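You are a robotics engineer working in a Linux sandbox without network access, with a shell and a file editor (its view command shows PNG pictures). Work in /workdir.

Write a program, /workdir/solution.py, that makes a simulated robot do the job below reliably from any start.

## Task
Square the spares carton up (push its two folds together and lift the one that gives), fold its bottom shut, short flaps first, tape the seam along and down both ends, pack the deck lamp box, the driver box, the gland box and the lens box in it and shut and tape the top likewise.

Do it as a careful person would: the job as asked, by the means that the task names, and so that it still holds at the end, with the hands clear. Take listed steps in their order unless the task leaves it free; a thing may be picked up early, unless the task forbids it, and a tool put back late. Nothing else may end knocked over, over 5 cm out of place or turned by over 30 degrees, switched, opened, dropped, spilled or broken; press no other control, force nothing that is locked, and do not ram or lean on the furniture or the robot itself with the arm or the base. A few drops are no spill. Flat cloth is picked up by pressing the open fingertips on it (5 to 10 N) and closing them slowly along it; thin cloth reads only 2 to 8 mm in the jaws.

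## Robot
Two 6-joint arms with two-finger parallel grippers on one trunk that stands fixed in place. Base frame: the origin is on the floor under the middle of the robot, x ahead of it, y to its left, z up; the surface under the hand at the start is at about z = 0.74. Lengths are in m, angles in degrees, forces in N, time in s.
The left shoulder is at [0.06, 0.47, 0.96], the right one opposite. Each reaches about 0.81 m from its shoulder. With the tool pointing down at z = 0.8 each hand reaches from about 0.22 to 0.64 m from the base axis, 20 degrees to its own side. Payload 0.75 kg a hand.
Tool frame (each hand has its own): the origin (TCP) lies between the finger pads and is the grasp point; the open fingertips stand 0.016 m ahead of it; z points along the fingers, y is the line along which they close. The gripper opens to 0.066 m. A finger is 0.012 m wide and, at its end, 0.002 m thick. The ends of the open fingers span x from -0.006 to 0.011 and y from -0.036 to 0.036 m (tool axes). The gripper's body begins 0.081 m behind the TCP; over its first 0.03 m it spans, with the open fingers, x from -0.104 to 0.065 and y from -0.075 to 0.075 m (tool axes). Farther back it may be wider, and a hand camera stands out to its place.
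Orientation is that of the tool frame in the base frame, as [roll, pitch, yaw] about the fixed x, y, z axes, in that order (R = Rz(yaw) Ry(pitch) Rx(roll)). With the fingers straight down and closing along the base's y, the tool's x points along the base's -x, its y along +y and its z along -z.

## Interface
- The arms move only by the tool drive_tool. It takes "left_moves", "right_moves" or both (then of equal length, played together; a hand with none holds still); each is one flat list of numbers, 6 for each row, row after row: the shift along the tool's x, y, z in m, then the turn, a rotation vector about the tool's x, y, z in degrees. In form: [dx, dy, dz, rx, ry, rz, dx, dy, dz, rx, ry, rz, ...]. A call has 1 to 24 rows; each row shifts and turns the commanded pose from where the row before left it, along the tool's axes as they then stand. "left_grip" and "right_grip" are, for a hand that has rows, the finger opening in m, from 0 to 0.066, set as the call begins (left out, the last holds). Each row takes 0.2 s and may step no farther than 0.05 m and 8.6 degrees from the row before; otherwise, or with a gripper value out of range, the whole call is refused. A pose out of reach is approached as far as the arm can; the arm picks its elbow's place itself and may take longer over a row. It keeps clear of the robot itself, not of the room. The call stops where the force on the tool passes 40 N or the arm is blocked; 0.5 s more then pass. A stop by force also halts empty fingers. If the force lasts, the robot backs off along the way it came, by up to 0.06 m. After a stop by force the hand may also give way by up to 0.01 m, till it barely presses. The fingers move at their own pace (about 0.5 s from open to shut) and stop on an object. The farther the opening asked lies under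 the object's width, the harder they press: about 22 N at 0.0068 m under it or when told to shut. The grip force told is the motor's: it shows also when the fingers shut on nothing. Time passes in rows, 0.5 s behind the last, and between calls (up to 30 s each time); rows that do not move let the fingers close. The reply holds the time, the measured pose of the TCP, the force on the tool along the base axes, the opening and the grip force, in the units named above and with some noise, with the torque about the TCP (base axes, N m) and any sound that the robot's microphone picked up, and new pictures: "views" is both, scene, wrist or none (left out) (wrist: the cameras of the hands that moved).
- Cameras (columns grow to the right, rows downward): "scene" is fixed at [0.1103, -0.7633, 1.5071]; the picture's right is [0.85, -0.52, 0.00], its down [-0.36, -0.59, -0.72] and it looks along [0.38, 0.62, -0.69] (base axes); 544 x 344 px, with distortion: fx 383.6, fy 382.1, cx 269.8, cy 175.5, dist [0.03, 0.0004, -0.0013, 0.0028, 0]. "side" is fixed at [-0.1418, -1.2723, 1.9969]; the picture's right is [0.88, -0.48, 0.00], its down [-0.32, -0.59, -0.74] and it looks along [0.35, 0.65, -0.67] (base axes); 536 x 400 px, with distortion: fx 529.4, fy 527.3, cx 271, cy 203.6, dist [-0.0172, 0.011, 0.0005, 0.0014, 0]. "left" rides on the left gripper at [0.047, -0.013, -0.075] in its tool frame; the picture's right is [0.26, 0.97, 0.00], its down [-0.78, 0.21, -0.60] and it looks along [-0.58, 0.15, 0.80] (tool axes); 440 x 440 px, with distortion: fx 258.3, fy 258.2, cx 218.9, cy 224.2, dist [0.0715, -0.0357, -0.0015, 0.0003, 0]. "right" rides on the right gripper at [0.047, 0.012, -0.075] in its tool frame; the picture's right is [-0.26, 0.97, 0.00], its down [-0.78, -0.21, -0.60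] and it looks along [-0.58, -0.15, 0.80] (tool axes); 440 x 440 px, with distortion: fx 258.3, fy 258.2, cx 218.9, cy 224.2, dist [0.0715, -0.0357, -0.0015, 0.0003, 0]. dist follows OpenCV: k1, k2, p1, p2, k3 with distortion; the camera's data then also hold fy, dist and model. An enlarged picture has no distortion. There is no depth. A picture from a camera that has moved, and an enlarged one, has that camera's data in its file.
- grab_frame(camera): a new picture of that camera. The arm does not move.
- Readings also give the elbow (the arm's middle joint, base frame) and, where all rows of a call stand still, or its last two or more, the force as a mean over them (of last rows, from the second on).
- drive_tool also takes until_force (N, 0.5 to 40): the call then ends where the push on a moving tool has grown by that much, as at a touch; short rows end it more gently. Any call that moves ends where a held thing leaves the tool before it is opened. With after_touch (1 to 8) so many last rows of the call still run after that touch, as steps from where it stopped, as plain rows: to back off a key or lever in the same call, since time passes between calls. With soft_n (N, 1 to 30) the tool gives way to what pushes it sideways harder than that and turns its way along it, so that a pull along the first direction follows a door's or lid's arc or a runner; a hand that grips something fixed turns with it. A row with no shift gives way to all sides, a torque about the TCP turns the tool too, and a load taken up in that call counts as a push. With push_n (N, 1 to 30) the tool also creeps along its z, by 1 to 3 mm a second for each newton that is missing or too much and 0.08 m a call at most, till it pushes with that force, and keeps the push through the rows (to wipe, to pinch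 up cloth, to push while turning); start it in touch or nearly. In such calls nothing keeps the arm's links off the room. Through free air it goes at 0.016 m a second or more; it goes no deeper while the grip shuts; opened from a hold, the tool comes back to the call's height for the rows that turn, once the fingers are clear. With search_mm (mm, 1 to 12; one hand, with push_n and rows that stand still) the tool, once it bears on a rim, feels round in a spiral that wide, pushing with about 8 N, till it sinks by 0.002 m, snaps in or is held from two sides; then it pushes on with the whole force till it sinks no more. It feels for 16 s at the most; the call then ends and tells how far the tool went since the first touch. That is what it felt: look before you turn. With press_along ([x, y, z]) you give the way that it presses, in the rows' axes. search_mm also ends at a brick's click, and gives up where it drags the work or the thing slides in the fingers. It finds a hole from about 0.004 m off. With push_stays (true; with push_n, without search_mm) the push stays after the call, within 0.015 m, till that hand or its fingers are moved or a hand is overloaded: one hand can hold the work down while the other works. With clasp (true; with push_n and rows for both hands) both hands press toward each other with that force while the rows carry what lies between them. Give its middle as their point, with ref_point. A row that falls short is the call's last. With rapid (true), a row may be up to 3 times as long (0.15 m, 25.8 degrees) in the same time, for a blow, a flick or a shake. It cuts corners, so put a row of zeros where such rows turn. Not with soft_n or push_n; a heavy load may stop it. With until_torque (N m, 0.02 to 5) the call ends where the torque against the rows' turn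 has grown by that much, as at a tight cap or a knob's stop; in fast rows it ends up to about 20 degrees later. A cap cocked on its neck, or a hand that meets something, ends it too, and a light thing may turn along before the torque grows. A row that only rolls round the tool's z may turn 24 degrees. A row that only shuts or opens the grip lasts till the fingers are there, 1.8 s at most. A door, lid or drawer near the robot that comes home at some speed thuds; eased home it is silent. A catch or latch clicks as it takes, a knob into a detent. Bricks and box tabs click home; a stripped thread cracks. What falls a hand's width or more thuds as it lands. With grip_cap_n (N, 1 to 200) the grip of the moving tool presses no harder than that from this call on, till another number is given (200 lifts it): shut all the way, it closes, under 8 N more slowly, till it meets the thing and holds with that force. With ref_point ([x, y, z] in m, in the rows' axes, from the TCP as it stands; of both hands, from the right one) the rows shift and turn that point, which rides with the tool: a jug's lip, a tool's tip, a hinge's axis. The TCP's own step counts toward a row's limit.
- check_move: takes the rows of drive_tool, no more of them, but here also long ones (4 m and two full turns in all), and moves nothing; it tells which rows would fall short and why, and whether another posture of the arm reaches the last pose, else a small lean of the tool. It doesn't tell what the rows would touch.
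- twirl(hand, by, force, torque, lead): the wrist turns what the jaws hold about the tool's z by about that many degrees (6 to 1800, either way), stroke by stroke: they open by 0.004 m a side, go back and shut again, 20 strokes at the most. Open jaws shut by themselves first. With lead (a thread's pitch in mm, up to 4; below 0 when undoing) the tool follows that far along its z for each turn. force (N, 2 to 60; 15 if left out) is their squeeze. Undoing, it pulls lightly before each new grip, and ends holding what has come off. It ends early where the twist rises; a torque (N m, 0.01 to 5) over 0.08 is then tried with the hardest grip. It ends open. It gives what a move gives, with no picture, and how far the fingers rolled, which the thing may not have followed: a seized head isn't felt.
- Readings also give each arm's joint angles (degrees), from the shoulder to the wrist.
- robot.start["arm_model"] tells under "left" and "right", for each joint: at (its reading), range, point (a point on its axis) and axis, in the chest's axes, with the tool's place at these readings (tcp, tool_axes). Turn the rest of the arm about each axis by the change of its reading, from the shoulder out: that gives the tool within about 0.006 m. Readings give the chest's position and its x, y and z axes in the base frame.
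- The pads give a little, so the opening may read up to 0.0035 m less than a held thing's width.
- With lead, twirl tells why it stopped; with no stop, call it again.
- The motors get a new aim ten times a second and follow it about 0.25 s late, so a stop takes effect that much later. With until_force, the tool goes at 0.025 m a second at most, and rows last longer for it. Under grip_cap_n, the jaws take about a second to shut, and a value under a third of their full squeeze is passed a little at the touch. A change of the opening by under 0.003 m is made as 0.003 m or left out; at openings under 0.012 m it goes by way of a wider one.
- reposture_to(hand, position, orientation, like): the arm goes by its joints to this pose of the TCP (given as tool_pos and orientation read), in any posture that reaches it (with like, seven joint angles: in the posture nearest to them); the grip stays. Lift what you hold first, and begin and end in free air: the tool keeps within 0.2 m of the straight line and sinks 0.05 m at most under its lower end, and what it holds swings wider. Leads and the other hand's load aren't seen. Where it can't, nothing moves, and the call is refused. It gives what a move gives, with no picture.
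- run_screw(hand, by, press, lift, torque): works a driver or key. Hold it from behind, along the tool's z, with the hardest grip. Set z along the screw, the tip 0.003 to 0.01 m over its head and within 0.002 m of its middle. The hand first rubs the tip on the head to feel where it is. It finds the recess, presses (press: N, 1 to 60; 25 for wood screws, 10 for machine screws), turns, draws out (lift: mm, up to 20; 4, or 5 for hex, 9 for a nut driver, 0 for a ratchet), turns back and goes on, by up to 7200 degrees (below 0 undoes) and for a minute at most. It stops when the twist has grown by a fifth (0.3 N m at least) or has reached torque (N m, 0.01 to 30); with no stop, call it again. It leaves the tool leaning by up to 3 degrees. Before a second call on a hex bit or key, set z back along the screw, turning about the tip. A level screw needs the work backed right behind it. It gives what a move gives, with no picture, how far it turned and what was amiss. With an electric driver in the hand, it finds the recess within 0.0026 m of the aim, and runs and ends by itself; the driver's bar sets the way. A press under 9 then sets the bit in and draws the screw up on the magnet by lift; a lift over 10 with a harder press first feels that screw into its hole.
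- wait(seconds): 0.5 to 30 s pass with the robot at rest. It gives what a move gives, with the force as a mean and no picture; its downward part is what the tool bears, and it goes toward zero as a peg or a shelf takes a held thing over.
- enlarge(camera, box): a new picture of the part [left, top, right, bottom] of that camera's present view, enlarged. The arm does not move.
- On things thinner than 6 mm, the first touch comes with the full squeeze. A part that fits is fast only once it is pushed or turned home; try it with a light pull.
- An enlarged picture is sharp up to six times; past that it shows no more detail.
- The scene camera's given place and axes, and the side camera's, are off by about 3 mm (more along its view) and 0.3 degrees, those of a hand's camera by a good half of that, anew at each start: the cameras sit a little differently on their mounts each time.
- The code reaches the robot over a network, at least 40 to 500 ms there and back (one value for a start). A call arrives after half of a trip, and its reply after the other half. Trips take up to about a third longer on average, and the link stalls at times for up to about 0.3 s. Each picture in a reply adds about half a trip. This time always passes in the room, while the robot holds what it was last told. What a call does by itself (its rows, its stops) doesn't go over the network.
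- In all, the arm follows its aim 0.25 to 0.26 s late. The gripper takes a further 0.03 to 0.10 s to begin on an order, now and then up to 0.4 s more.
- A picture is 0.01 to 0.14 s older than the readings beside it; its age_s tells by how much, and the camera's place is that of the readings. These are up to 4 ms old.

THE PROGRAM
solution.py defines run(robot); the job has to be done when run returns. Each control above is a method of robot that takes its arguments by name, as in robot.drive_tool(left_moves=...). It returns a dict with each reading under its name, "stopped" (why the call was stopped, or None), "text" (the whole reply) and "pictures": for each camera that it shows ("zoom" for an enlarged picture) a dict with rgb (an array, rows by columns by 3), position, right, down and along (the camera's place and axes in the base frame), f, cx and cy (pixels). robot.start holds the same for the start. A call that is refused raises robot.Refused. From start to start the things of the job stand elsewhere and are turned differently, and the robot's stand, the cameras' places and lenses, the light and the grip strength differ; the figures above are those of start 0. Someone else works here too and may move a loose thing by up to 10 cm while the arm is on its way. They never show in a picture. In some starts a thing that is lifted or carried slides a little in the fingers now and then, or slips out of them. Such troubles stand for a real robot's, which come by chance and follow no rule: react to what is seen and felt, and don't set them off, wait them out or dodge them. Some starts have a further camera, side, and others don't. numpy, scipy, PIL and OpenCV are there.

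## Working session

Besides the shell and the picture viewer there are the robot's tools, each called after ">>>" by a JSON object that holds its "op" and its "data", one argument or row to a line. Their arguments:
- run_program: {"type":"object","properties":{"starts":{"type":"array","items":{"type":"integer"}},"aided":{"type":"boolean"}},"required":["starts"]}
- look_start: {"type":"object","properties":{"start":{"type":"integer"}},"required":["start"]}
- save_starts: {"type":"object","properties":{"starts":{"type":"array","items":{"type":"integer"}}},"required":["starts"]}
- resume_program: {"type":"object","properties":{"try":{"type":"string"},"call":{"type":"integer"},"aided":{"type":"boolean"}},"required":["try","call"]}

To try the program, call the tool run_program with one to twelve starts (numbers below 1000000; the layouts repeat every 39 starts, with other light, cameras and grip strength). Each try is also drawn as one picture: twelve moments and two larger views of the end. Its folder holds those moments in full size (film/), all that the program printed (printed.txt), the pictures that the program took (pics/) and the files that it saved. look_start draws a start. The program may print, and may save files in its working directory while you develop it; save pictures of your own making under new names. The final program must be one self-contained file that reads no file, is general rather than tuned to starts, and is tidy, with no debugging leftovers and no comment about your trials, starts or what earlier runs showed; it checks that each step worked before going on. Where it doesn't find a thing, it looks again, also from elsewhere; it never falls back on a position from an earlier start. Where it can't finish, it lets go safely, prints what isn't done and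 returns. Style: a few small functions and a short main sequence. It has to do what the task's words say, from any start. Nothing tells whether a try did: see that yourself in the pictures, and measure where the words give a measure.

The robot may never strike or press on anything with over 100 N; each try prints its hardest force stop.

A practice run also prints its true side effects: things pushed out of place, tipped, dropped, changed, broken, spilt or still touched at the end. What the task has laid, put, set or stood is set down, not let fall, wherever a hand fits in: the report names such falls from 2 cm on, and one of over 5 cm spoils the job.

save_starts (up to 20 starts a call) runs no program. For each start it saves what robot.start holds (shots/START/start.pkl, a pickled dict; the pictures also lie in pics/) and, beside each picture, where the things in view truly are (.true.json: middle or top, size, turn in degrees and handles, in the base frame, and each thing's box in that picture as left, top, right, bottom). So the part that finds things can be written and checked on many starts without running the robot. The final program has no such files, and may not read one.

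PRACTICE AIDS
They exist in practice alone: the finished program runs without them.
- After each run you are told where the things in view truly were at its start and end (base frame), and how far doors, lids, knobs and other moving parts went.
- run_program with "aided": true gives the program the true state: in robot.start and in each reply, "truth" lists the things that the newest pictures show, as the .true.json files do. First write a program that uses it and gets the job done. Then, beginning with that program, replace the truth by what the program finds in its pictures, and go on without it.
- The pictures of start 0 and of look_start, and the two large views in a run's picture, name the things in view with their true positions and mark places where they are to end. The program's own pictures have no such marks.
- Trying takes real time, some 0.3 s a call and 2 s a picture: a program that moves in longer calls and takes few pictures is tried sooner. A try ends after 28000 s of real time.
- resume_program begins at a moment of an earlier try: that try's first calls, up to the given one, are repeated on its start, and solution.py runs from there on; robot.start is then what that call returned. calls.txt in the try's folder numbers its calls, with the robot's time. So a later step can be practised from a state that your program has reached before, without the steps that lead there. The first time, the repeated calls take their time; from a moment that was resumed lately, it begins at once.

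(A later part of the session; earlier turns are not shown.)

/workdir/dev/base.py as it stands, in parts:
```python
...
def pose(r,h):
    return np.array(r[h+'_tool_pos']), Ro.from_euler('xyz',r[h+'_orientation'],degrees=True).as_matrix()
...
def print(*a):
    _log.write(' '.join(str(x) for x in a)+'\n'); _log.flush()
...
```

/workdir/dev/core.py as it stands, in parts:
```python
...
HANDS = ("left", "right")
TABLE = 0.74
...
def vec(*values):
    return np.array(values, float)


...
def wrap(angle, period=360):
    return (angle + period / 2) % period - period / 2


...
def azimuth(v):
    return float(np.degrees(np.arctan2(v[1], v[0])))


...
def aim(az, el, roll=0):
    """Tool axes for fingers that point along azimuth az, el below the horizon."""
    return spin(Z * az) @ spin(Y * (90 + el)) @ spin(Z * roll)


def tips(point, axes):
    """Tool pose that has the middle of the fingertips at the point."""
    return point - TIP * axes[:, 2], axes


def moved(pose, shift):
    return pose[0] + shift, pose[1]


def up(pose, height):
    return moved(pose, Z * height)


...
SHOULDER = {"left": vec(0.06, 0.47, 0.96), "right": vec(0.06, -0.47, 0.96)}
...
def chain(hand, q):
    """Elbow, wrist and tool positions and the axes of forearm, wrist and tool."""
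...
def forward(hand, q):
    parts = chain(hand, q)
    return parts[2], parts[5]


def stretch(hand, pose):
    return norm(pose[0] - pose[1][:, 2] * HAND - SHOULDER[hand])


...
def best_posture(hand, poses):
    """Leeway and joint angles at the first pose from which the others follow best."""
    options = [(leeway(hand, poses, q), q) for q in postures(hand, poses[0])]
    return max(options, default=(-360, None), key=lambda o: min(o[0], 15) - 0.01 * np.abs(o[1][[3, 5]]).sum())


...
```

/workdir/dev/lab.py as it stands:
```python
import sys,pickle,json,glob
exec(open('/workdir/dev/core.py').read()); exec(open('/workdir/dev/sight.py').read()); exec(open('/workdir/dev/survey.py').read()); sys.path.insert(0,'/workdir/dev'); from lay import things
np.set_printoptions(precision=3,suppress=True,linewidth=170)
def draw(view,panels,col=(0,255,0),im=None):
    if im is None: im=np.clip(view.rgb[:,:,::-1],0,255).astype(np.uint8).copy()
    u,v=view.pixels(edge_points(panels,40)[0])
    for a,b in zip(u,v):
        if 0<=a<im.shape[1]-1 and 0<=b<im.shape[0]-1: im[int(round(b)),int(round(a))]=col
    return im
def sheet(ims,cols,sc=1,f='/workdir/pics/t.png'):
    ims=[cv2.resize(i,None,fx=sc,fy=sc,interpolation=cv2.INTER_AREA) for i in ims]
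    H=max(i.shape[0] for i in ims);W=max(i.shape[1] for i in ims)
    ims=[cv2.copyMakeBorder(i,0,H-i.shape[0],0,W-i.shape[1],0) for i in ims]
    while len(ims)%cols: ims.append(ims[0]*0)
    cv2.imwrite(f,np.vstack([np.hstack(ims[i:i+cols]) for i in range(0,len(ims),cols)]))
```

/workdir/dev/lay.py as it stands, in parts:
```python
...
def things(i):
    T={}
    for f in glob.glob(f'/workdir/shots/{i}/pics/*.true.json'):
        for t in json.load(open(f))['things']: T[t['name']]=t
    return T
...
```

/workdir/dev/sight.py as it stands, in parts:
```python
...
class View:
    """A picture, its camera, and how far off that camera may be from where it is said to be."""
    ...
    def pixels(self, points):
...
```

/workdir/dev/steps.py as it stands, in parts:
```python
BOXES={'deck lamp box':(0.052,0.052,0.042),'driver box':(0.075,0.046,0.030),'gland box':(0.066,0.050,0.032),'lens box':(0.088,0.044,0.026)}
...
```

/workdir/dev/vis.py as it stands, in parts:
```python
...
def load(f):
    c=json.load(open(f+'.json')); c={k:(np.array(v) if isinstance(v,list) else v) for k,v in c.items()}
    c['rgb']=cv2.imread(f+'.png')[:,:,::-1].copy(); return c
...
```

View /workdir/pics/t.png

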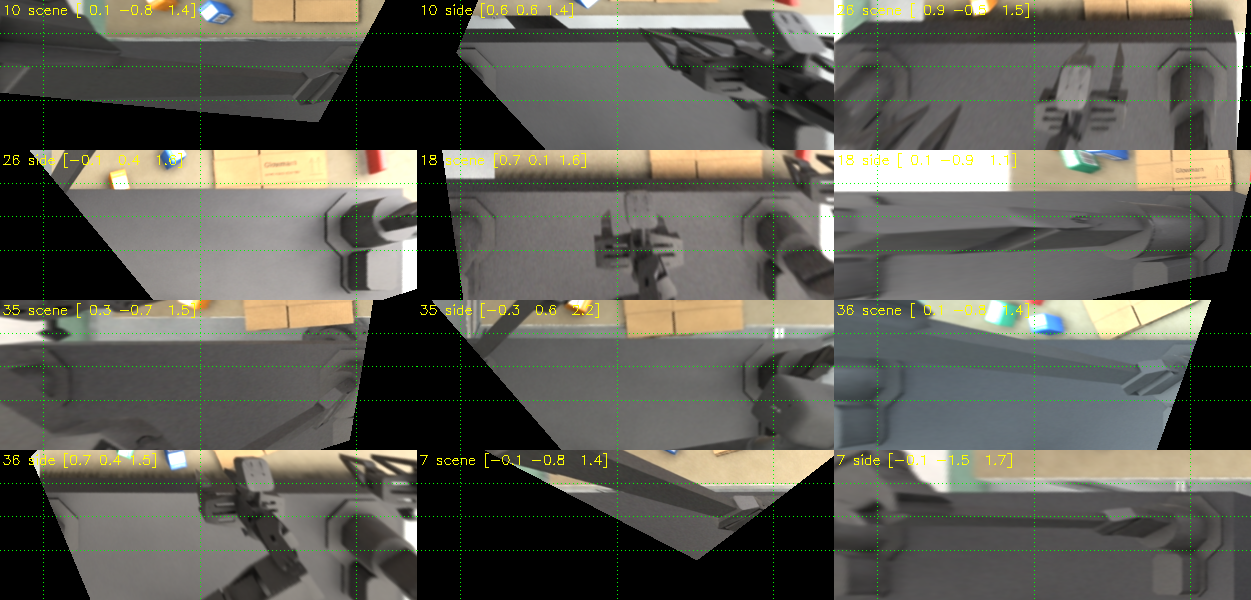

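```bash
cd /workdir; cat > dev/body.py <<'E'
# offline collision shapes (tool frame boxes: xlo,xhi,ylo,yhi,zlo,zhi)
def hand_boxes(w=0.066):
    B=[(-0.017,0.022,-0.076,0.076,-0.10,-0.076),(0.04,0.064,-0.024,0.024,-0.096,-0.072),(0.02,0.045,-0.012,0.012,-0.105,-0.092),
       (-0.11,-0.062,-0.022,0.022,-0.135,-0.098),(-0.07,-0.02,-0.018,0.018,-0.14,-0.115),(-0.032,0.032,-0.033,0.033,-0.17,-0.10),(-0.034,0.034,-0.04,0.04,-0.235,-0.17)]
    for s in (1,-1):
        for z0,z1,x0,x1,th in ((0.0,0.016,-0.006,0.011,0.005),(-0.025,0.0,-0.013,0.02,0.012),(-0.076,-0.025,-0.024,0.031,0.026)):
            B.append((x0,x1,*sorted((s*w/2,s*(w/2+th))),z0,z1))
    return B
def box_points(b,n=0.006):
    g=[np.linspace(b[2*i],b[2*i+1],int((b[2*i+1]-b[2*i])/n)+2) for i in range(3)]
    P=np.stack(np.meshgrid(*g,indexing='ij'),-1); m=np.ones(P.shape[:3],bool); m[1:-1,1:-1,1:-1]=False
    return P[m]
def hand_points(w=0.066,n=0.006): return np.vstack([box_points(b,n) for b in hand_boxes(w)])
def draw_boxes(im,view,pose,B,col=(0,255,0)):
    for b in B:
        C=np.array([[b[i],b[2+j],b[4+k]] for i in (0,1) for j in (0,1) for k in (0,1)])@pose[1].T+pose[0]
        u,v=view.pixels(C)
        for i in range(8):
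            for d in (1,2,4):
                if not i&d: cv2.line(im,(int(u[i]),int(v[i])),(int(u[i+d]),int(v[i+d])),col,1,cv2.LINE_AA)
def load_pic(f):
    d=json.load(open(f+'.json')); im=cv2.imread(f+'.png'); d['rgb']=im[:,:,::-1]; return View(d),im
E
cat > /tmp/a.py <<'E'
exec(open('/workdir/dev/lab.py').read()); exec(open('/workdir/dev/body.py').read())
ims=[]
for run,f,n,w in (('052','b',191,0.0),('055','b',214,0.066)):
    H=pickle.load(open(f'/workdir/runs/{run}_start10/hist.pkl','rb')); e=[x for x in H if x['n']==n][-1]
    err=e['arms']['left']['errors']; pose=moved(forward('left',e['q']['left']+err[:6]),err[6:9])
    v,im=load_pic(f'/workdir/runs/{run}_start10/{f}'); im=np.clip(im*1.5,0,255).astype(np.uint8)
    im=cv2.resize(im,None,fx=1.5,fy=1.5); v.lens[:2]*=1.5
    draw_boxes(im,v,pose,hand_boxes(w))
    el,wr=chain('left',e['q']['left']+err[:6])[:2]; u,vv=v.pixels(np.array([el,wr])); cv2.line(im,(int(u[0]),int(vv[0])),(int(u[1]),int(vv[1])),(0,0,255),1)
    ims.append(im[:,:560] if run=='055' else im)
sheet(ims,2,1)
E
python3 /tmp/a.py; grep -h wait runs/041_start10/log.txt | cut -c1-60
```

```text
#104 wait | lbf 128 rbf 128 rw 89 c[0.276,-0.049,0.866] y-82
#106 wait | lbf 71 rbf 70 rw 89 c[0.276,-0.049,0.866] y-82 t
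#108 wait | lbf 131 rbf 132 rw 89 c[0.276,-0.049,0.866] y-82
#110 wait | lbf 77 rbf 77 rw 89 c[0.276,-0.048,0.866] y-82 t
#112 wait | lbf 133 rbf 132 rw 89 c[0.276,-0.048,0.866] y-82
#114 wait | lbf 80 rbf 80 rw 89 c[0.277,-0.048,0.866] y-82 t
#116 wait | lbf 136 rbf 135 rw 89 c[0.276,-0.048,0.866] y-82
#118 wait | lbf 82 rbf 82 rw 89 c[0.277,-0.048,0.866] y-82 t
#120 wait | lbf 141 rbf 146 rw 89 c[0.276,-0.048,0.866] y-82
#122 wait | lbf 84 rbf 85 rw 88 c[0.277,-0.048,0.866] y-82 t
#124 wait | lbf 140 rbf 147 rw 88 c[0.276,-0.048,0.866] y-82
#126 wait | lbf 85 rbf 89 rw 88 c[0.277,-0.048,0.866] y-82 t
#128 wait | lbf 152 rbf 153 rw 88 c[0.276,-0.048,0.866] y-82
#130 wait | lbf 89 rbf 91 rw 88 c[0.276,-0.048,0.866] y-82 t
#132 wait | lbf 153 rbf 153 rw 88 c[0.276,-0.048,0.866] y-82
#134 wait | lbf 92 rbf 93 rw 88 c[0.276,-0.048,0.866] y-81 t
```

View /workdir/pics/t.png

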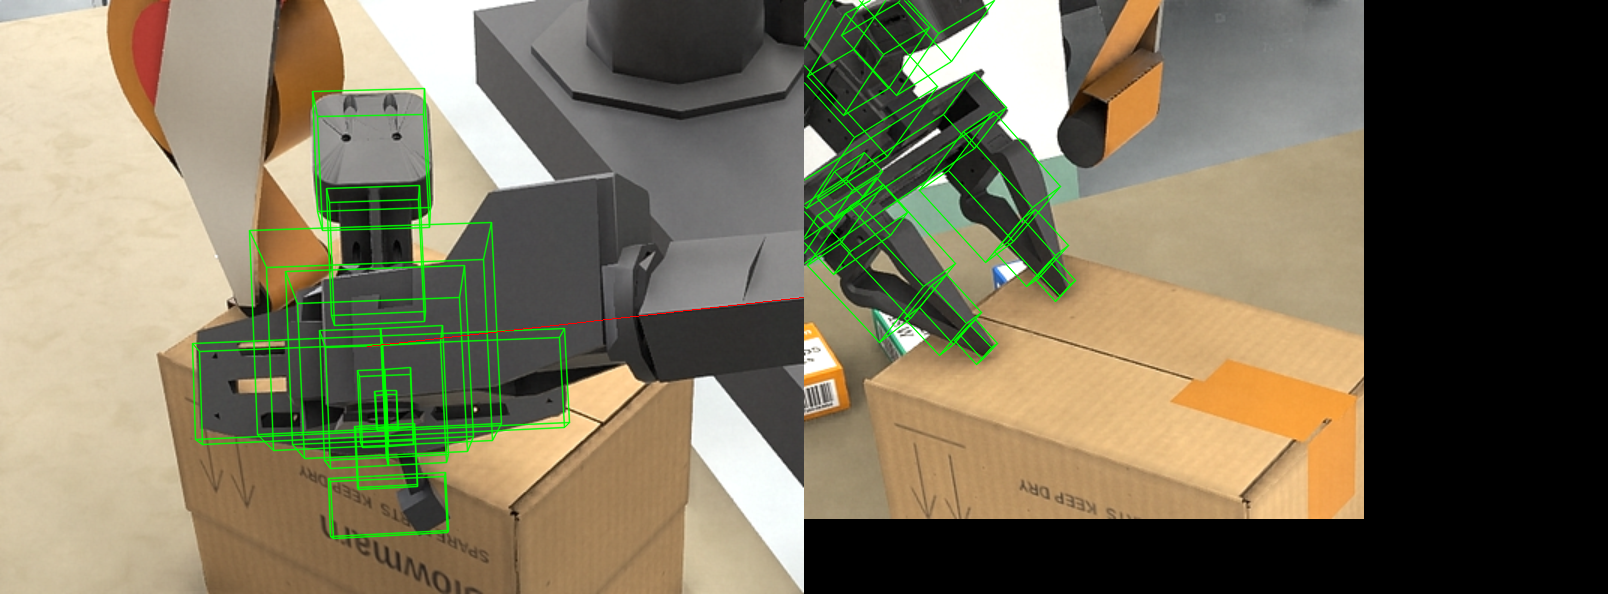

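```bash
cd /workdir; cat > /tmp/a.py <<'E'
exec(open('/workdir/dev/lab.py').read()); exec(open('/workdir/dev/body.py').read())
def clear(P):
    # distance to the wall sheets (t=+-.1115, s=+-.0755 mid planes, 3mm thick) up to z=.178
    dt=np.abs(P[:,0])-0.1115; ds=np.abs(P[:,1])-0.0755
    inside=np.maximum(dt,ds); above=P[:,2]-0.178
    return np.where(above>0,np.hypot(above,inside),-inside).min()-0.0015
for w in (0.056,):
  HP=hand_points(w)
  for z in (0.025,0.03,0.035,0.04,0.045,0.05,0.06):
    for t in (0,0.025):
      out=[]
      for s in (0.0,0.01,0.02,0.03,0.04,0.05):
        best=max((clear(HP@R.T+p),lean) for lean in range(0,45,3) for p,R in [tips(vec(t,s,z),aim(90,90-lean))])
        out.append('%3.0f@%2d'%(best[0]*1e3,best[1]))
      print('z',z,'t',t,*out)
print('closing along s, with yaw')
HP=hand_points(0.056)
for yaw in (0,15,30,45,60,75):
  for z in (0.025,0.035,0.045):
    best=max((round(clear(HP@R.T+p)*1e3),lean,t,s) for lean in range(-20,45,5) for t in np.arange(-0.04,0.07,0.01) for s in np.arange(-0.02,0.05,0.01) for p,R in [tips(vec(t,s,z),aim(yaw,90-lean))])
    print(yaw,z,np.round(best,3))
E
python3 /tmp/a.py
```

```text
z 0.025 t 0 -12@12 -11@18  -8@21 -10@24 -11@30 -10@30
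z 0.025 t 0.025 -12@12 -11@18  -8@21 -10@24 -11@30 -10@30
z 0.03 t 0 -12@12 -11@18  -8@21  -5@24  -3@27  -0@30
z 0.03 t 0.025 -12@12 -11@18  -8@21  -5@24  -3@27  -0@30
z 0.035 t 0 -12@12 -11@18  -6@21  -0@24   2@27   1@30
z 0.035 t 0.025 -12@12 -11@18  -6@21  -0@24   2@27   1@30
z 0.04 t 0 -12@12  -8@15  -1@18   1@21   6@27   5@30
z 0.04 t 0.025 -12@12  -8@15  -1@18   1@21   6@27   5@30
z 0.045 t 0 -12@12  -7@15  -1@15   4@21   6@27   9@30
z 0.045 t 0.025 -12@12  -7@15  -1@15   4@21   6@27   9@30
z 0.05 t 0  -7@ 9  -2@12   3@15   5@18  10@24  11@30
z 0.05 t 0.025  -7@ 9  -2@12   3@15   5@18   9@24   9@30
z 0.06 t 0   0@ 3   3@ 9   8@12  10@15  14@21  16@27
z 0.06 t 0.025   0@ 3   3@ 9   8@12   9@15   9@21   9@21
closing along s, with yaw
0 0.025 [-2.   40.    0.07  0.  ]
0 0.035 [-2.   40.    0.07  0.  ]
0 0.045 [-2.   40.    0.07  0.  ]
15 0.025 [-5.   20.    0.04  0.01]
15 0.035 [-5.   20.    0.05  0.01]
15 0.045 [-5.   20.    0.07  0.01]
30 0.025 [-3.   10.    0.02  0.01]
30 0.035 [-3.   10.    0.02  0.01]
30 0.045 [-3.   10.    0.02  0.01]
45 0.025 [-5.   30.    0.07  0.04]
45 0.035 [ 1.   25.    0.06  0.03]
45 0.045 [ 1.   25.    0.06  0.03]
60 0.025 [-12.    25.     0.06   0.03]
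60 0.035 [ 0.   25.    0.05  0.03]
60 0.045 [ 3.   25.    0.05  0.04]
75 0.025 [-11.    25.     0.05   0.03]
75 0.035 [-1.   30.    0.04  0.05]
75 0.045 [ 5.   30.    0.04  0.05]
```

```bash
cd /workdir; cat > /tmp/b.py <<'E'
exec(open('/workdir/dev/lab.py').read()); exec(open('/workdir/dev/steps.py').read())
import collections
cnt=collections.Counter(); bad=[]; pts=[]
for i in range(39):
    T=things(i)
    for n in BOXES:
        if n not in T: cnt['unseen']+=1; continue
        t=T[n]; p=vec(*t['centre'][:2],TABLE); yaw=t['yaw']+(90 if n=='gland box' else 0); pts.append(p[:2])
        res={}
        for h in HANDS:
            res[h]=None
            for tilt in (0,10,20,30,40,50):
                if any(stretch(h,g)<0.585 and best_posture(h,[up(g,0.06),g])[0]>3 for k in range(0,360,90 if n=='deck lamp box' else 180) for g in [tips(p+Z*0.012,aim(yaw+k,90-tilt))]): res[h]=tilt; break
        cnt[res['left']]+=1
        if res['left'] is None or res['left']>30: bad.append((i,n[:5],p[:2].round(2).tolist(),round(wrap(yaw-azimuth(p-SHOULDER['left']),180)),res['left'],res['right']))
print(cnt); [print(*b) for b in bad]
E
python3 /tmp/b.py
```

```text
Counter({0: 92, None: 21, 10: 17, 20: 14, 30: 6, 40: 6})
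0 lens  [0.57, 0.06] 51 40 None
1 gland [0.54, -0.13] -25 None 0
2 lens  [0.54, -0.02] -37 40 None
4 lens  [0.51, 0.02] 66 None 30
5 deck  [0.48, -0.05] -41 40 10
5 drive [0.44, -0.15] 72 None 0
5 lens  [0.56, 0.04] -62 None None
6 lens  [0.57, -0.01] -41 None None
7 lens  [0.61, -0.07] -75 None 30
10 lens  [0.59, 0.06] -64 None None
12 lens  [0.54, -0.05] -16 40 None
13 lens  [0.66, 0.19] 82 None None
14 drive [0.6, -0.05] 21 None None
15 drive [0.54, -0.01] -51 None 30
16 drive [0.54, -0.02] -70 None 30
17 lens  [0.41, -0.08] 63 None 0
19 gland [0.56, -0.11] -4 None None
27 deck  [0.61, -0.08] 33 None 40
27 drive [0.58, 0.13] -89 None None
28 deck  [0.54, -0.06] 84 40 20
31 drive [0.56, -0.01] 57 None 40
32 lens  [0.51, 0.03] -66 None 30
33 lens  [0.55, 0.03] -89 None 40
34 lens  [0.63, 0.07] 12 40 None
35 lens  [0.57, 0.03] -61 None None
38 deck  [0.51, -0.12] 82 None 0
38 lens  [0.55, -0.05] 44 None 30
```

```bash
cd /workdir; for r in 035 044; do echo $r; cut -c1-170 runs/${r}_start10/log.txt | head -20; done; for r in 036 037; do echo $r; cut -c1-170 runs/${r}_start10/log.txt | head -10; done
```

```text
035
resumed 0.0083 ../034_start10/hist.pkl call 73
== stand_up after call 73 t 135.3
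#74 R[384,-154,991] e[0,0,-1] F[0,0,-3]  | rw 88 c[0.369,-0.029,0.742] y-83 t0
#75 jump(19) R[385,-187,956] e[1,0,1] F[1,1,1]  | rw 88 c[0.369,-0.029,0.742] y-83 t0
#76 L[336,215,935] e[2,0,-3] F[0,-1,-4]  | rw 88 c[0.369,-0.029,0.742] y-83 t0
#77 jump(18) L[346,121,957] e[0,0,2] F[1,0,2]  | rw 88 c[0.369,-0.029,0.742] y-83 t0
#78 L[346,112,836] e[-1,1,1] F[-2,1,3] R[382,-178,836] e[-1,0,1] F[-2,-1,3]  | rw 88 c[0.369,-0.029,0.742] y-83 t0
#79 L[349,96,835] e[-1,2,0] F[-3,5,4] R[381,-162,835] e[0,-1,0] F[-2,-3,4]  | rw 88 c[0.37,-0.03,0.742] y-83 t0
#80 L[360,93,835] e[9,11,0] F[-7,23,10] R[392,-162,835] e[13,-14,0] F[-2,-20,6]  | rw 90 c[0.382,-0.035,0.742] y-83 t0
#81 L[360,93,855] e[9,12,-10] F[0,16,-8] R[396,-160,865] e[16,-13,0] F[6,-17,-4]  | rw 86 c[0.383,-0.033,0.766] y-82 t3
#82 L[359,94,881] e[4,12,-8] F[-7,24,1] R[394,-162,887] e[10,-14,-2] F[-1,-24,2]  | rw 90 c[0.283,-0.047,0.881] y-83 t90
#85 L[360,92,870] e[5,10,-2] F[-6,23,7] R[395,-163,870] e[11,-16,-2] F[-1,-26,4]  | rw 90 c[0.284,-0.049,0.868] y-83 t90
#86 L[351,116,871] e[0,-1,-1] F[4,-2,-5] R[389,-181,873] e[1,1,1] F[4,2,-4]  | rw 89 c[0.278,-0.046,0.866] y-83 t90
spares carton [0.278, -0.046, 0.866]
left wall [0.34, 0.074, 0.866]
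back wall [0.43, -0.028, 0.866]
right wall [0.369, -0.148, 0.866]
044
resumed 0.0011 ../041_start10/hist.pkl call 134
== turn_tmp after call 134 t 284.9
#135 L[339,48,1083] e[0,0,1] F[-5,6,-3] w0 R[365,-128,1082] e[0,-2,0] F[-5,-3,-4] w0  | lbf 92 rbf 93 rw 88 c[0.276,-0.048,0.866] y-81 t90
#136 L[340,48,1083] e[0,-1,1] F[-4,5,-3] R[366,-129,1082] e[1,-2,0] F[-2,-3,0]  | lbf 92 rbf 93 rw 88 c[0.276,-0.048,0.866] y-81 t90
#137 jump(21) L[330,114,1024] e[1,0,-1] F[4,-4,-1]  | lbf 92 rbf 93 rw 88 c[0.276,-0.048,0.866] y-81 t90
#138 R[376,-192,1028] e[1,-1,3] F[1,1,2]  | lbf 92 rbf 93 rw 88 c[0.276,-0.048,0.866] y-81 t90
#139 L[331,109,876] e[0,0,2] F[1,0,1] R[374,-187,879] e[0,0,4] F[1,0,2]  | lbf 92 rbf 93 rw 88 c[0.276,-0.048,0.866] y-81 t90
#140 L[338,87,871] e[3,8,-5] F[-6,17,2] R[375,-166,875] e[5,-10,-1] F[-2,-16,2]  | lbf 92 rbf 93 rw 87 c[0.274,-0.054,0.866] y-79 t90
#141 L[297,26,869] e[-4,4,-7] F[-8,15,1] R[427,-195,876] e[7,-12,0] F[-1,-11,0]  | lbf 92 rbf 93 rw 87 c[0.328,-0.105,0.866] y-58 t90
#142 L[285,49,874] e[0,-1,0] F[2,-4,-3] R[434,-210,876] e[0,-1,2] F[-6,-1,2]  | lbf 92 rbf 93 rw 87 c[0.328,-0.104,0.866] y-58 t90
   ! leeway left -25.178377765179704
   ! left hand out of reach, approached as far as the arm can: row 6 (row 6: the arm can't take that pose from this posture; short by 0.005 m and 0.0 degrees)
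#143 L[277,54,1052] e[0,0,0] F[0,-1,-3] R[439,-218,1057] e[0,0,0] F[0,0,-3]  | lbf 92 rbf 93 rw 87 c[0.328,-0.104,0.866] y-58 t90
#144 L[275,56,1067] e[-1,2,15] F[0,-2,-1] w0 R[441,-218,1065] e[2,0,8] F[-1,0,-4] w0  | lbf 92 rbf 93 rw 87 c[0.328,-0.104,0.866] y-58 t90
== long_flaps after call 144 t 303.3
[ 0.395 -0.066  0.74 ] 122.19573393471325
#145 jump(26) L[486,6,1054] e[0,0,2] F[-7,5,-2] w0  | lbf 92 rbf 93 rw 87 c[0.328,-0.104,0.866] y-58 t90
#146 R[295,-134,1071] e[-1,-2,16] F[-2,-3,-2] w0  | lbf 92 rbf 93 rw 87 c[0.328,-0.104,0.866] y-58 t90
#147 L[461,-11,981] e[1,0,-1] F[6,-6,-1] w0 R[323,-117,1003] e[2,-1,18] F[-3,-4,-2] w0  | lbf 92 rbf 93 rw 87 c[0.327,-0.105,0.866] y-58 t90
#148 L[454,-15,981] e[6,3,-1] F[9,-4,0] w0 R[333,-110,1004] e[0,-1,20] F[-4,-5,-1] w0  | bbf 7 fbf 8 lbf 92 rbf 93 rw 87 c[0.327,-0.104,0.866] y-58 t90
036
resumed 0.0045 ../035_start10/hist.pkl call 85
== yaw_tmp after call 85 t 154.8
#86 L[301,19,875] e[-1,0,1] F[-1,3,3] R[418,-179,876] e[1,1,2] F[-4,-2,1]  | rw 61 c[0.27,-0.134,0.866] y-31 t90
#87 L[285,50,872] e[0,0,-2] F[1,-5,-3] R[435,-209,875] e[0,1,1] F[-6,-1,2]  | rw 63 c[0.271,-0.136,0.866] y-31 t90
   ! leeway left -51.04423985680387
   ! leeway right 1.6778534400376657
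   ! left hand out of reach, approached as far as the arm can: row 5 (row 5: the arm can't take that pose from this posture; short by 0.033 m and 3.0 degrees)
#88 L[281,56,987] e[0,0,0] F[0,-1,-3] R[439,-216,1023] e[0,0,0] F[-1,-1,-3]  | rw 63 c[0.271,-0.136,0.866] y-31 t90
== short_flaps after call 88 t 160.8
[ 0.336 -0.095  0.74 ] 148.15754274001483
037
resumed 0.0000 ../036_start10/hist.pkl call 85
== yaw_tmp after call 85 t 154.8
#86 L[357,93,870] e[6,7,-2] F[3,8,-2] R[389,-162,870] e[10,-10,-2] F[6,-9,-4]  | rw 89 c[0.279,-0.047,0.868] y-83 t90
#87 L[355,94,882] e[5,7,-7] F[2,7,-5] R[388,-161,888] e[9,-8,-1] F[6,-9,-4]  | rw 90 c[0.278,-0.047,0.883] y-83 t90
#88 L[342,82,881] e[2,7,-9] F[0,11,-5] R[395,-168,889] e[7,-8,-1] F[-1,-13,2]  | rw 85 c[0.268,-0.065,0.877] y-74 t90
#89 L[330,66,887] e[0,2,-3] F[2,0,-4] R[399,-169,890] e[2,-2,0] F[-4,-3,1]  | rw 69 c[0.238,-0.09,0.872] y-54 t88
#90 L[319,51,889] e[0,0,-2] F[3,-1,-4] R[405,-174,891] e[0,0,1] F[-4,-2,2]  | rw 68 c[0.25,-0.106,0.866] y-47 t90
#91 L[309,39,888] e[-1,1,-2] F[-1,2,-4] R[412,-179,891] e[-1,0,0] F[-5,-1,2]  | rw 67 c[0.257,-0.121,0.866] y-42 t90
#92 L[299,25,888] e[-1,1,-3] F[-1,2,0] R[421,-184,891] e[1,0,0] F[-7,-1,2]  | rw 67 c[0.262,-0.137,0.866] y-38 t90
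#93 L[300,24,876] e[0,0,2] F[-1,3,2] R[421,-184,875] e[2,0,1] F[-4,-1,2]  | rw 67 c[0.263,-0.139,0.866] y-37 t90
```

```bash
cd /workdir; cp dev/steps.py dev/old_steps.py; cut -c1-150 runs/034_start10/log.txt | sed -n '/== square/,$p' | head -24; cut -c1-150 runs/046_start10/log.txt | head -24; cut -c1-150 runs/048_start10/log.txt | head -14
```

```text
== square after call 56 t 99.9
#57 jump(-1) R[395,-297,868] e[1,2,1] F[4,3,0]  |  c[0.365,-0.036,0.742] y-83 t0
#58 L[348,102,857] e[0,-1,1] F[-2,3,1]  |  c[0.365,-0.036,0.742] y-83 t0
#59 L[347,102,771] e[-1,-1,1] F[0,-1,2] R[394,-300,782] e[0,-1,0] F[0,-1,0]  |  c[0.365,-0.036,0.742] y-83 t0
#60 L[347,102,757] e[-1,-1,5] F[-8,8,11] R[395,-300,766] e[1,-1,3] F[-4,-4,7]  |  c[0.365,-0.036,0.742] y-83 t0
#61 L[346,102,757] e[-2,-1,0] F[1,-2,-4] R[393,-300,766] e[-1,-1,-1] F[0,1,-2]  |  c[0.365,-0.036,0.742] y-83 t0
#62 L[351,80,758] e[0,1,0] F[-4,5,2] R[390,-280,766] e[-1,-2,-1] F[-3,-2,2]  |  c[0.364,-0.037,0.742] y-83 t0
#63 R[391,-271,766] e[2,-10,-1] F[-3,-12,6]  |  c[0.365,-0.035,0.742] y-83 t0
#64 R[389,-269,789] e[0,-10,-4] F[1,-9,-2]  |  c[0.365,-0.034,0.748] y-83 t3
#65 R[385,-221,880] e[1,-3,-2] F[0,-4,-3]  | rw 48 c[0.366,-0.036,0.744] y-83 t1
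#66 L[354,88,757] e[4,2,-1] F[1,1,1] R[383,-131,905] e[2,0,8] F[-5,-6,8]  | rw 90 c[0.368,-0.036,0.745] y-82 t2
#67 L[335,213,905] e[1,-1,-3] F[4,-1,-3]  | rw 88 c[0.369,-0.035,0.742] y-83 t0
#68 R[376,-74,894] e[3,1,6] F[-2,-4,4]  | rw 111 c[0.369,-0.035,0.742] y-83 t0
#69 R[369,-31,864] e[1,-1,1] F[-2,-7,1]  | rw 133 c[0.369,-0.035,0.742] y-83 t0
#70 R[369,-22,860] e[2,-1,5] F[-2,-8,5]  | rw 135 c[0.369,-0.029,0.742] y-83 t0
#71 wait | rw 135 c[0.369,-0.028,0.742] y-83 t0
#72 R[384,-154,962] e[1,0,0] F[0,0,-4]  | rw 88 c[0.368,-0.029,0.742] y-83 t0
#73 wait | rw 88 c[0.368,-0.029,0.742] y-83 t0
resumed 0.0004 ../045_start10/hist.pkl call 144
== long_flaps after call 144 t 303.5
[ 0.4   -0.062  0.74 ] 123.33507963020858
#145 jump(26) L[492,11,1052] e[1,1,2] F[-8,6,-3] w0  | lbf 92 rbf 93 rw 87 c[0.333,-0.102,0.866] y-57 t90
#146 jump(27) R[308,-133,1052] e[1,1,0] F[5,3,1] w0  | lbf 92 rbf 93 rw 87 c[0.333,-0.102,0.866] y-57 t90
#147 L[486,8,983] e[-1,0,3] F[0,0,2] w0 R[312,-131,985] e[1,0,3] F[1,1,2] w0  | lbf 92 rbf 93 rw 87 c[0.333,-0.102,0.866] y-57 t90
#148 L[468,-5,980] e[1,1,-1] F[7,-5,0] w0 R[331,-117,983] e[-1,0,0] F[-6,-4,-2] w0  | lbf 92 rbf 93 rw 87 c[0.334,-0.102,0.866] y-57 t90
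#149 L[462,-9,980] e[6,4,-1] F[9,-3,0] w0 R[340,-111,982] e[-2,0,0] F[-6,-5,0] w0  | bbf 6 fbf 8 lbf 92 rbf 93 rw 87 c[0.335,-0.101,0.866] y-57 t90
#150 L[455,-13,983] e[14,9,3] F[11,-2,2] w0 R[349,-104,980] e[-4,0,0] F[-10,-7,1] w0  | bbf 13 fbf 16 lbf 92 rbf 93 rw 87 c[0.336,-0.1,0.866] y-56 t90
#151 L[450,-17,982] e[16,11,7] F[11,-2,3] w0 R[350,-104,980] e[-6,0,0] F[-11,-6,1] w0  | bbf 20 fbf 17 lbf 92 rbf 93 rw 87 c[0.336,-0.1,0.866] y-56 t9
#152 L[433,-28,978] e[13,8,12] F[10,-2,3] w0 R[362,-97,977] e[-5,1,2] F[-9,-6,3] w0  | bbf 39 fbf 32 lbf 92 rbf 93 rw 87 c[0.336,-0.1,0.866] y-56 t90
#153 L[435,-27,971] e[10,6,10] F[4,2,6] w0 R[363,-97,974] e[-3,2,2] F[-3,-1,5] w0  | bbf 41 fbf 34 lbf 92 rbf 93 rw 87 c[0.336,-0.1,0.866] y-56 t90
#154 L[427,-33,964] e[10,4,10] F[3,1,7] w0 R[370,-92,968] e[-4,2,5] F[-8,-5,4] w0  | bbf 53 fbf 44 lbf 92 rbf 93 rw 87 c[0.336,-0.1,0.866] y-56 t90
#155 L[421,-36,952] e[10,3,11] F[5,0,7] w0 R[379,-86,954] e[-2,3,6] F[-7,-5,5] w0  | bbf 67 fbf 63 lbf 92 rbf 93 rw 87 c[0.336,-0.1,0.866] y-56 t90
#156 L[415,-40,937] e[7,2,11] F[3,0,6] w0 R[382,-84,938] e[-1,3,5] F[-1,0,7] w0  | bbf 82 fbf 80 ftf 2 lbf 92 rbf 93 rw 88 c[0.334,-0.101,0.866] y-56 
True
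#158 wait | bbf 84 fbf 81 ftf 2 lbf 92 rbf 93 rw 88 c[0.334,-0.101,0.866] y-57 t90
#159 L[435,-27,970] e[1,0,0] F[-1,0,-3] w0 R[365,-96,973] e[1,0,1] F[4,3,0] w0  | bbf 47 fbf 45 lbf 92 rbf 93 rw 88 c[0.336,-0.1,0.866] y-57 t90
#160 L[459,-9,1046] e[1,2,-1] F[-5,6,-2] w0 R[339,-112,1048] e[-1,0,0] F[1,0,-4] w0  | bbf 47 fbf 45 lbf 92 rbf 93 rw 88 c[0.336,-0.1,0.866] y-57 t90
== take_gun after call 160 t 324.9
#161 R[340,-112,1049] e[0,0,0] F[0,0,-3]  | bbf 47 fbf 45 lbf 92 rbf 93 rw 88 c[0.336,-0.1,0.866] y-57 t90
#162 jump(0) R[359,-610,862] e[-4,2,-2] F[-4,2,0]  | bbf 47 fbf 45 lbf 92 rbf 93 rw 88 c[0.336,-0.1,0.866] y-57 t90
   ! leeway right 0.972353642965686
#163 R[364,-613,765] e[1,-2,1] F[1,0,4]  | bbf 47 fbf 45 lbf 92 rbf 93 rw 88 c[0.336,-0.1,0.866] y-57 t90
resumed 0.0000 ../047_start10/hist.pkl call 161
== take_gun after call 161 t 326.5
#162 jump(-72) R[370,-611,861] e[1,0,1] F[1,0,1]  | bbf 47 fbf 45 lbf 92 rbf 93 rw 88 c[0.336,-0.1,0.866] y-57 t90
#163 R[369,-613,765] e[0,-2,4] F[-3,1,13]  | bbf 47 fbf 45 lbf 92 rbf 93 rw 88 c[0.336,-0.1,0.866] y-57 t90
#164 R[370,-612,760] e[1,-4,3] F[-1,-3,18]  | bbf 47 fbf 45 lbf 92 rbf 93 rw 88 c[0.336,-0.1,0.866] y-57 t90
#165 R[372,-610,760] e[3,-2,3] F[1,-1,18] w22  | bbf 47 fbf 45 lbf 92 rbf 93 rw 88 c[0.336,-0.1,0.866] y-57 t90
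   grip at [-42,-17,-9] el 95 side -1 roll 0 roller [558,-617,769] w 22.0 32.1 [0.16, 0.29, -0.13]
#166 R[368,-610,791] e[-1,1,0] F[0,1,-8] w22  | bbf 47 fbf 45 lbf 92 rbf 93 rw 88 c[0.336,-0.1,0.866] y-57 t90
   grip at [-44,-16,-8] el 87 side 0 roll -0 roller [556,-611,773] w 22.0 31.7 [-0.15, 0.1, 0.01]
#167 R[370,-610,960] e[1,0,-1] F[0,0,-8] w22  | bbf 47 fbf 45 lbf 92 rbf 93 rw 88 c[0.336,-0.1,0.866] y-57 t90
   grip at [-46,-15,-9] el 82 side 0 roll -1 roller [558,-609,926] w 21.7 32.2 [-0.21, 0.1, 0.0]
   ! leeway right -37.542657012911945
   ! right hand out of reach, approached as far as the arm can: row 9 (row 9: joint 6 at its end (1 is at the shoulder); short by 0.008 m and 3.0 degr
#168 R[412,-517,995] e[0,0,0] F[-3,1,-4] w22  | bbf 47 fbf 45 lbf 92 rbf 93 rw 88 c[0.336,-0.1,0.866] y-57 t90
```

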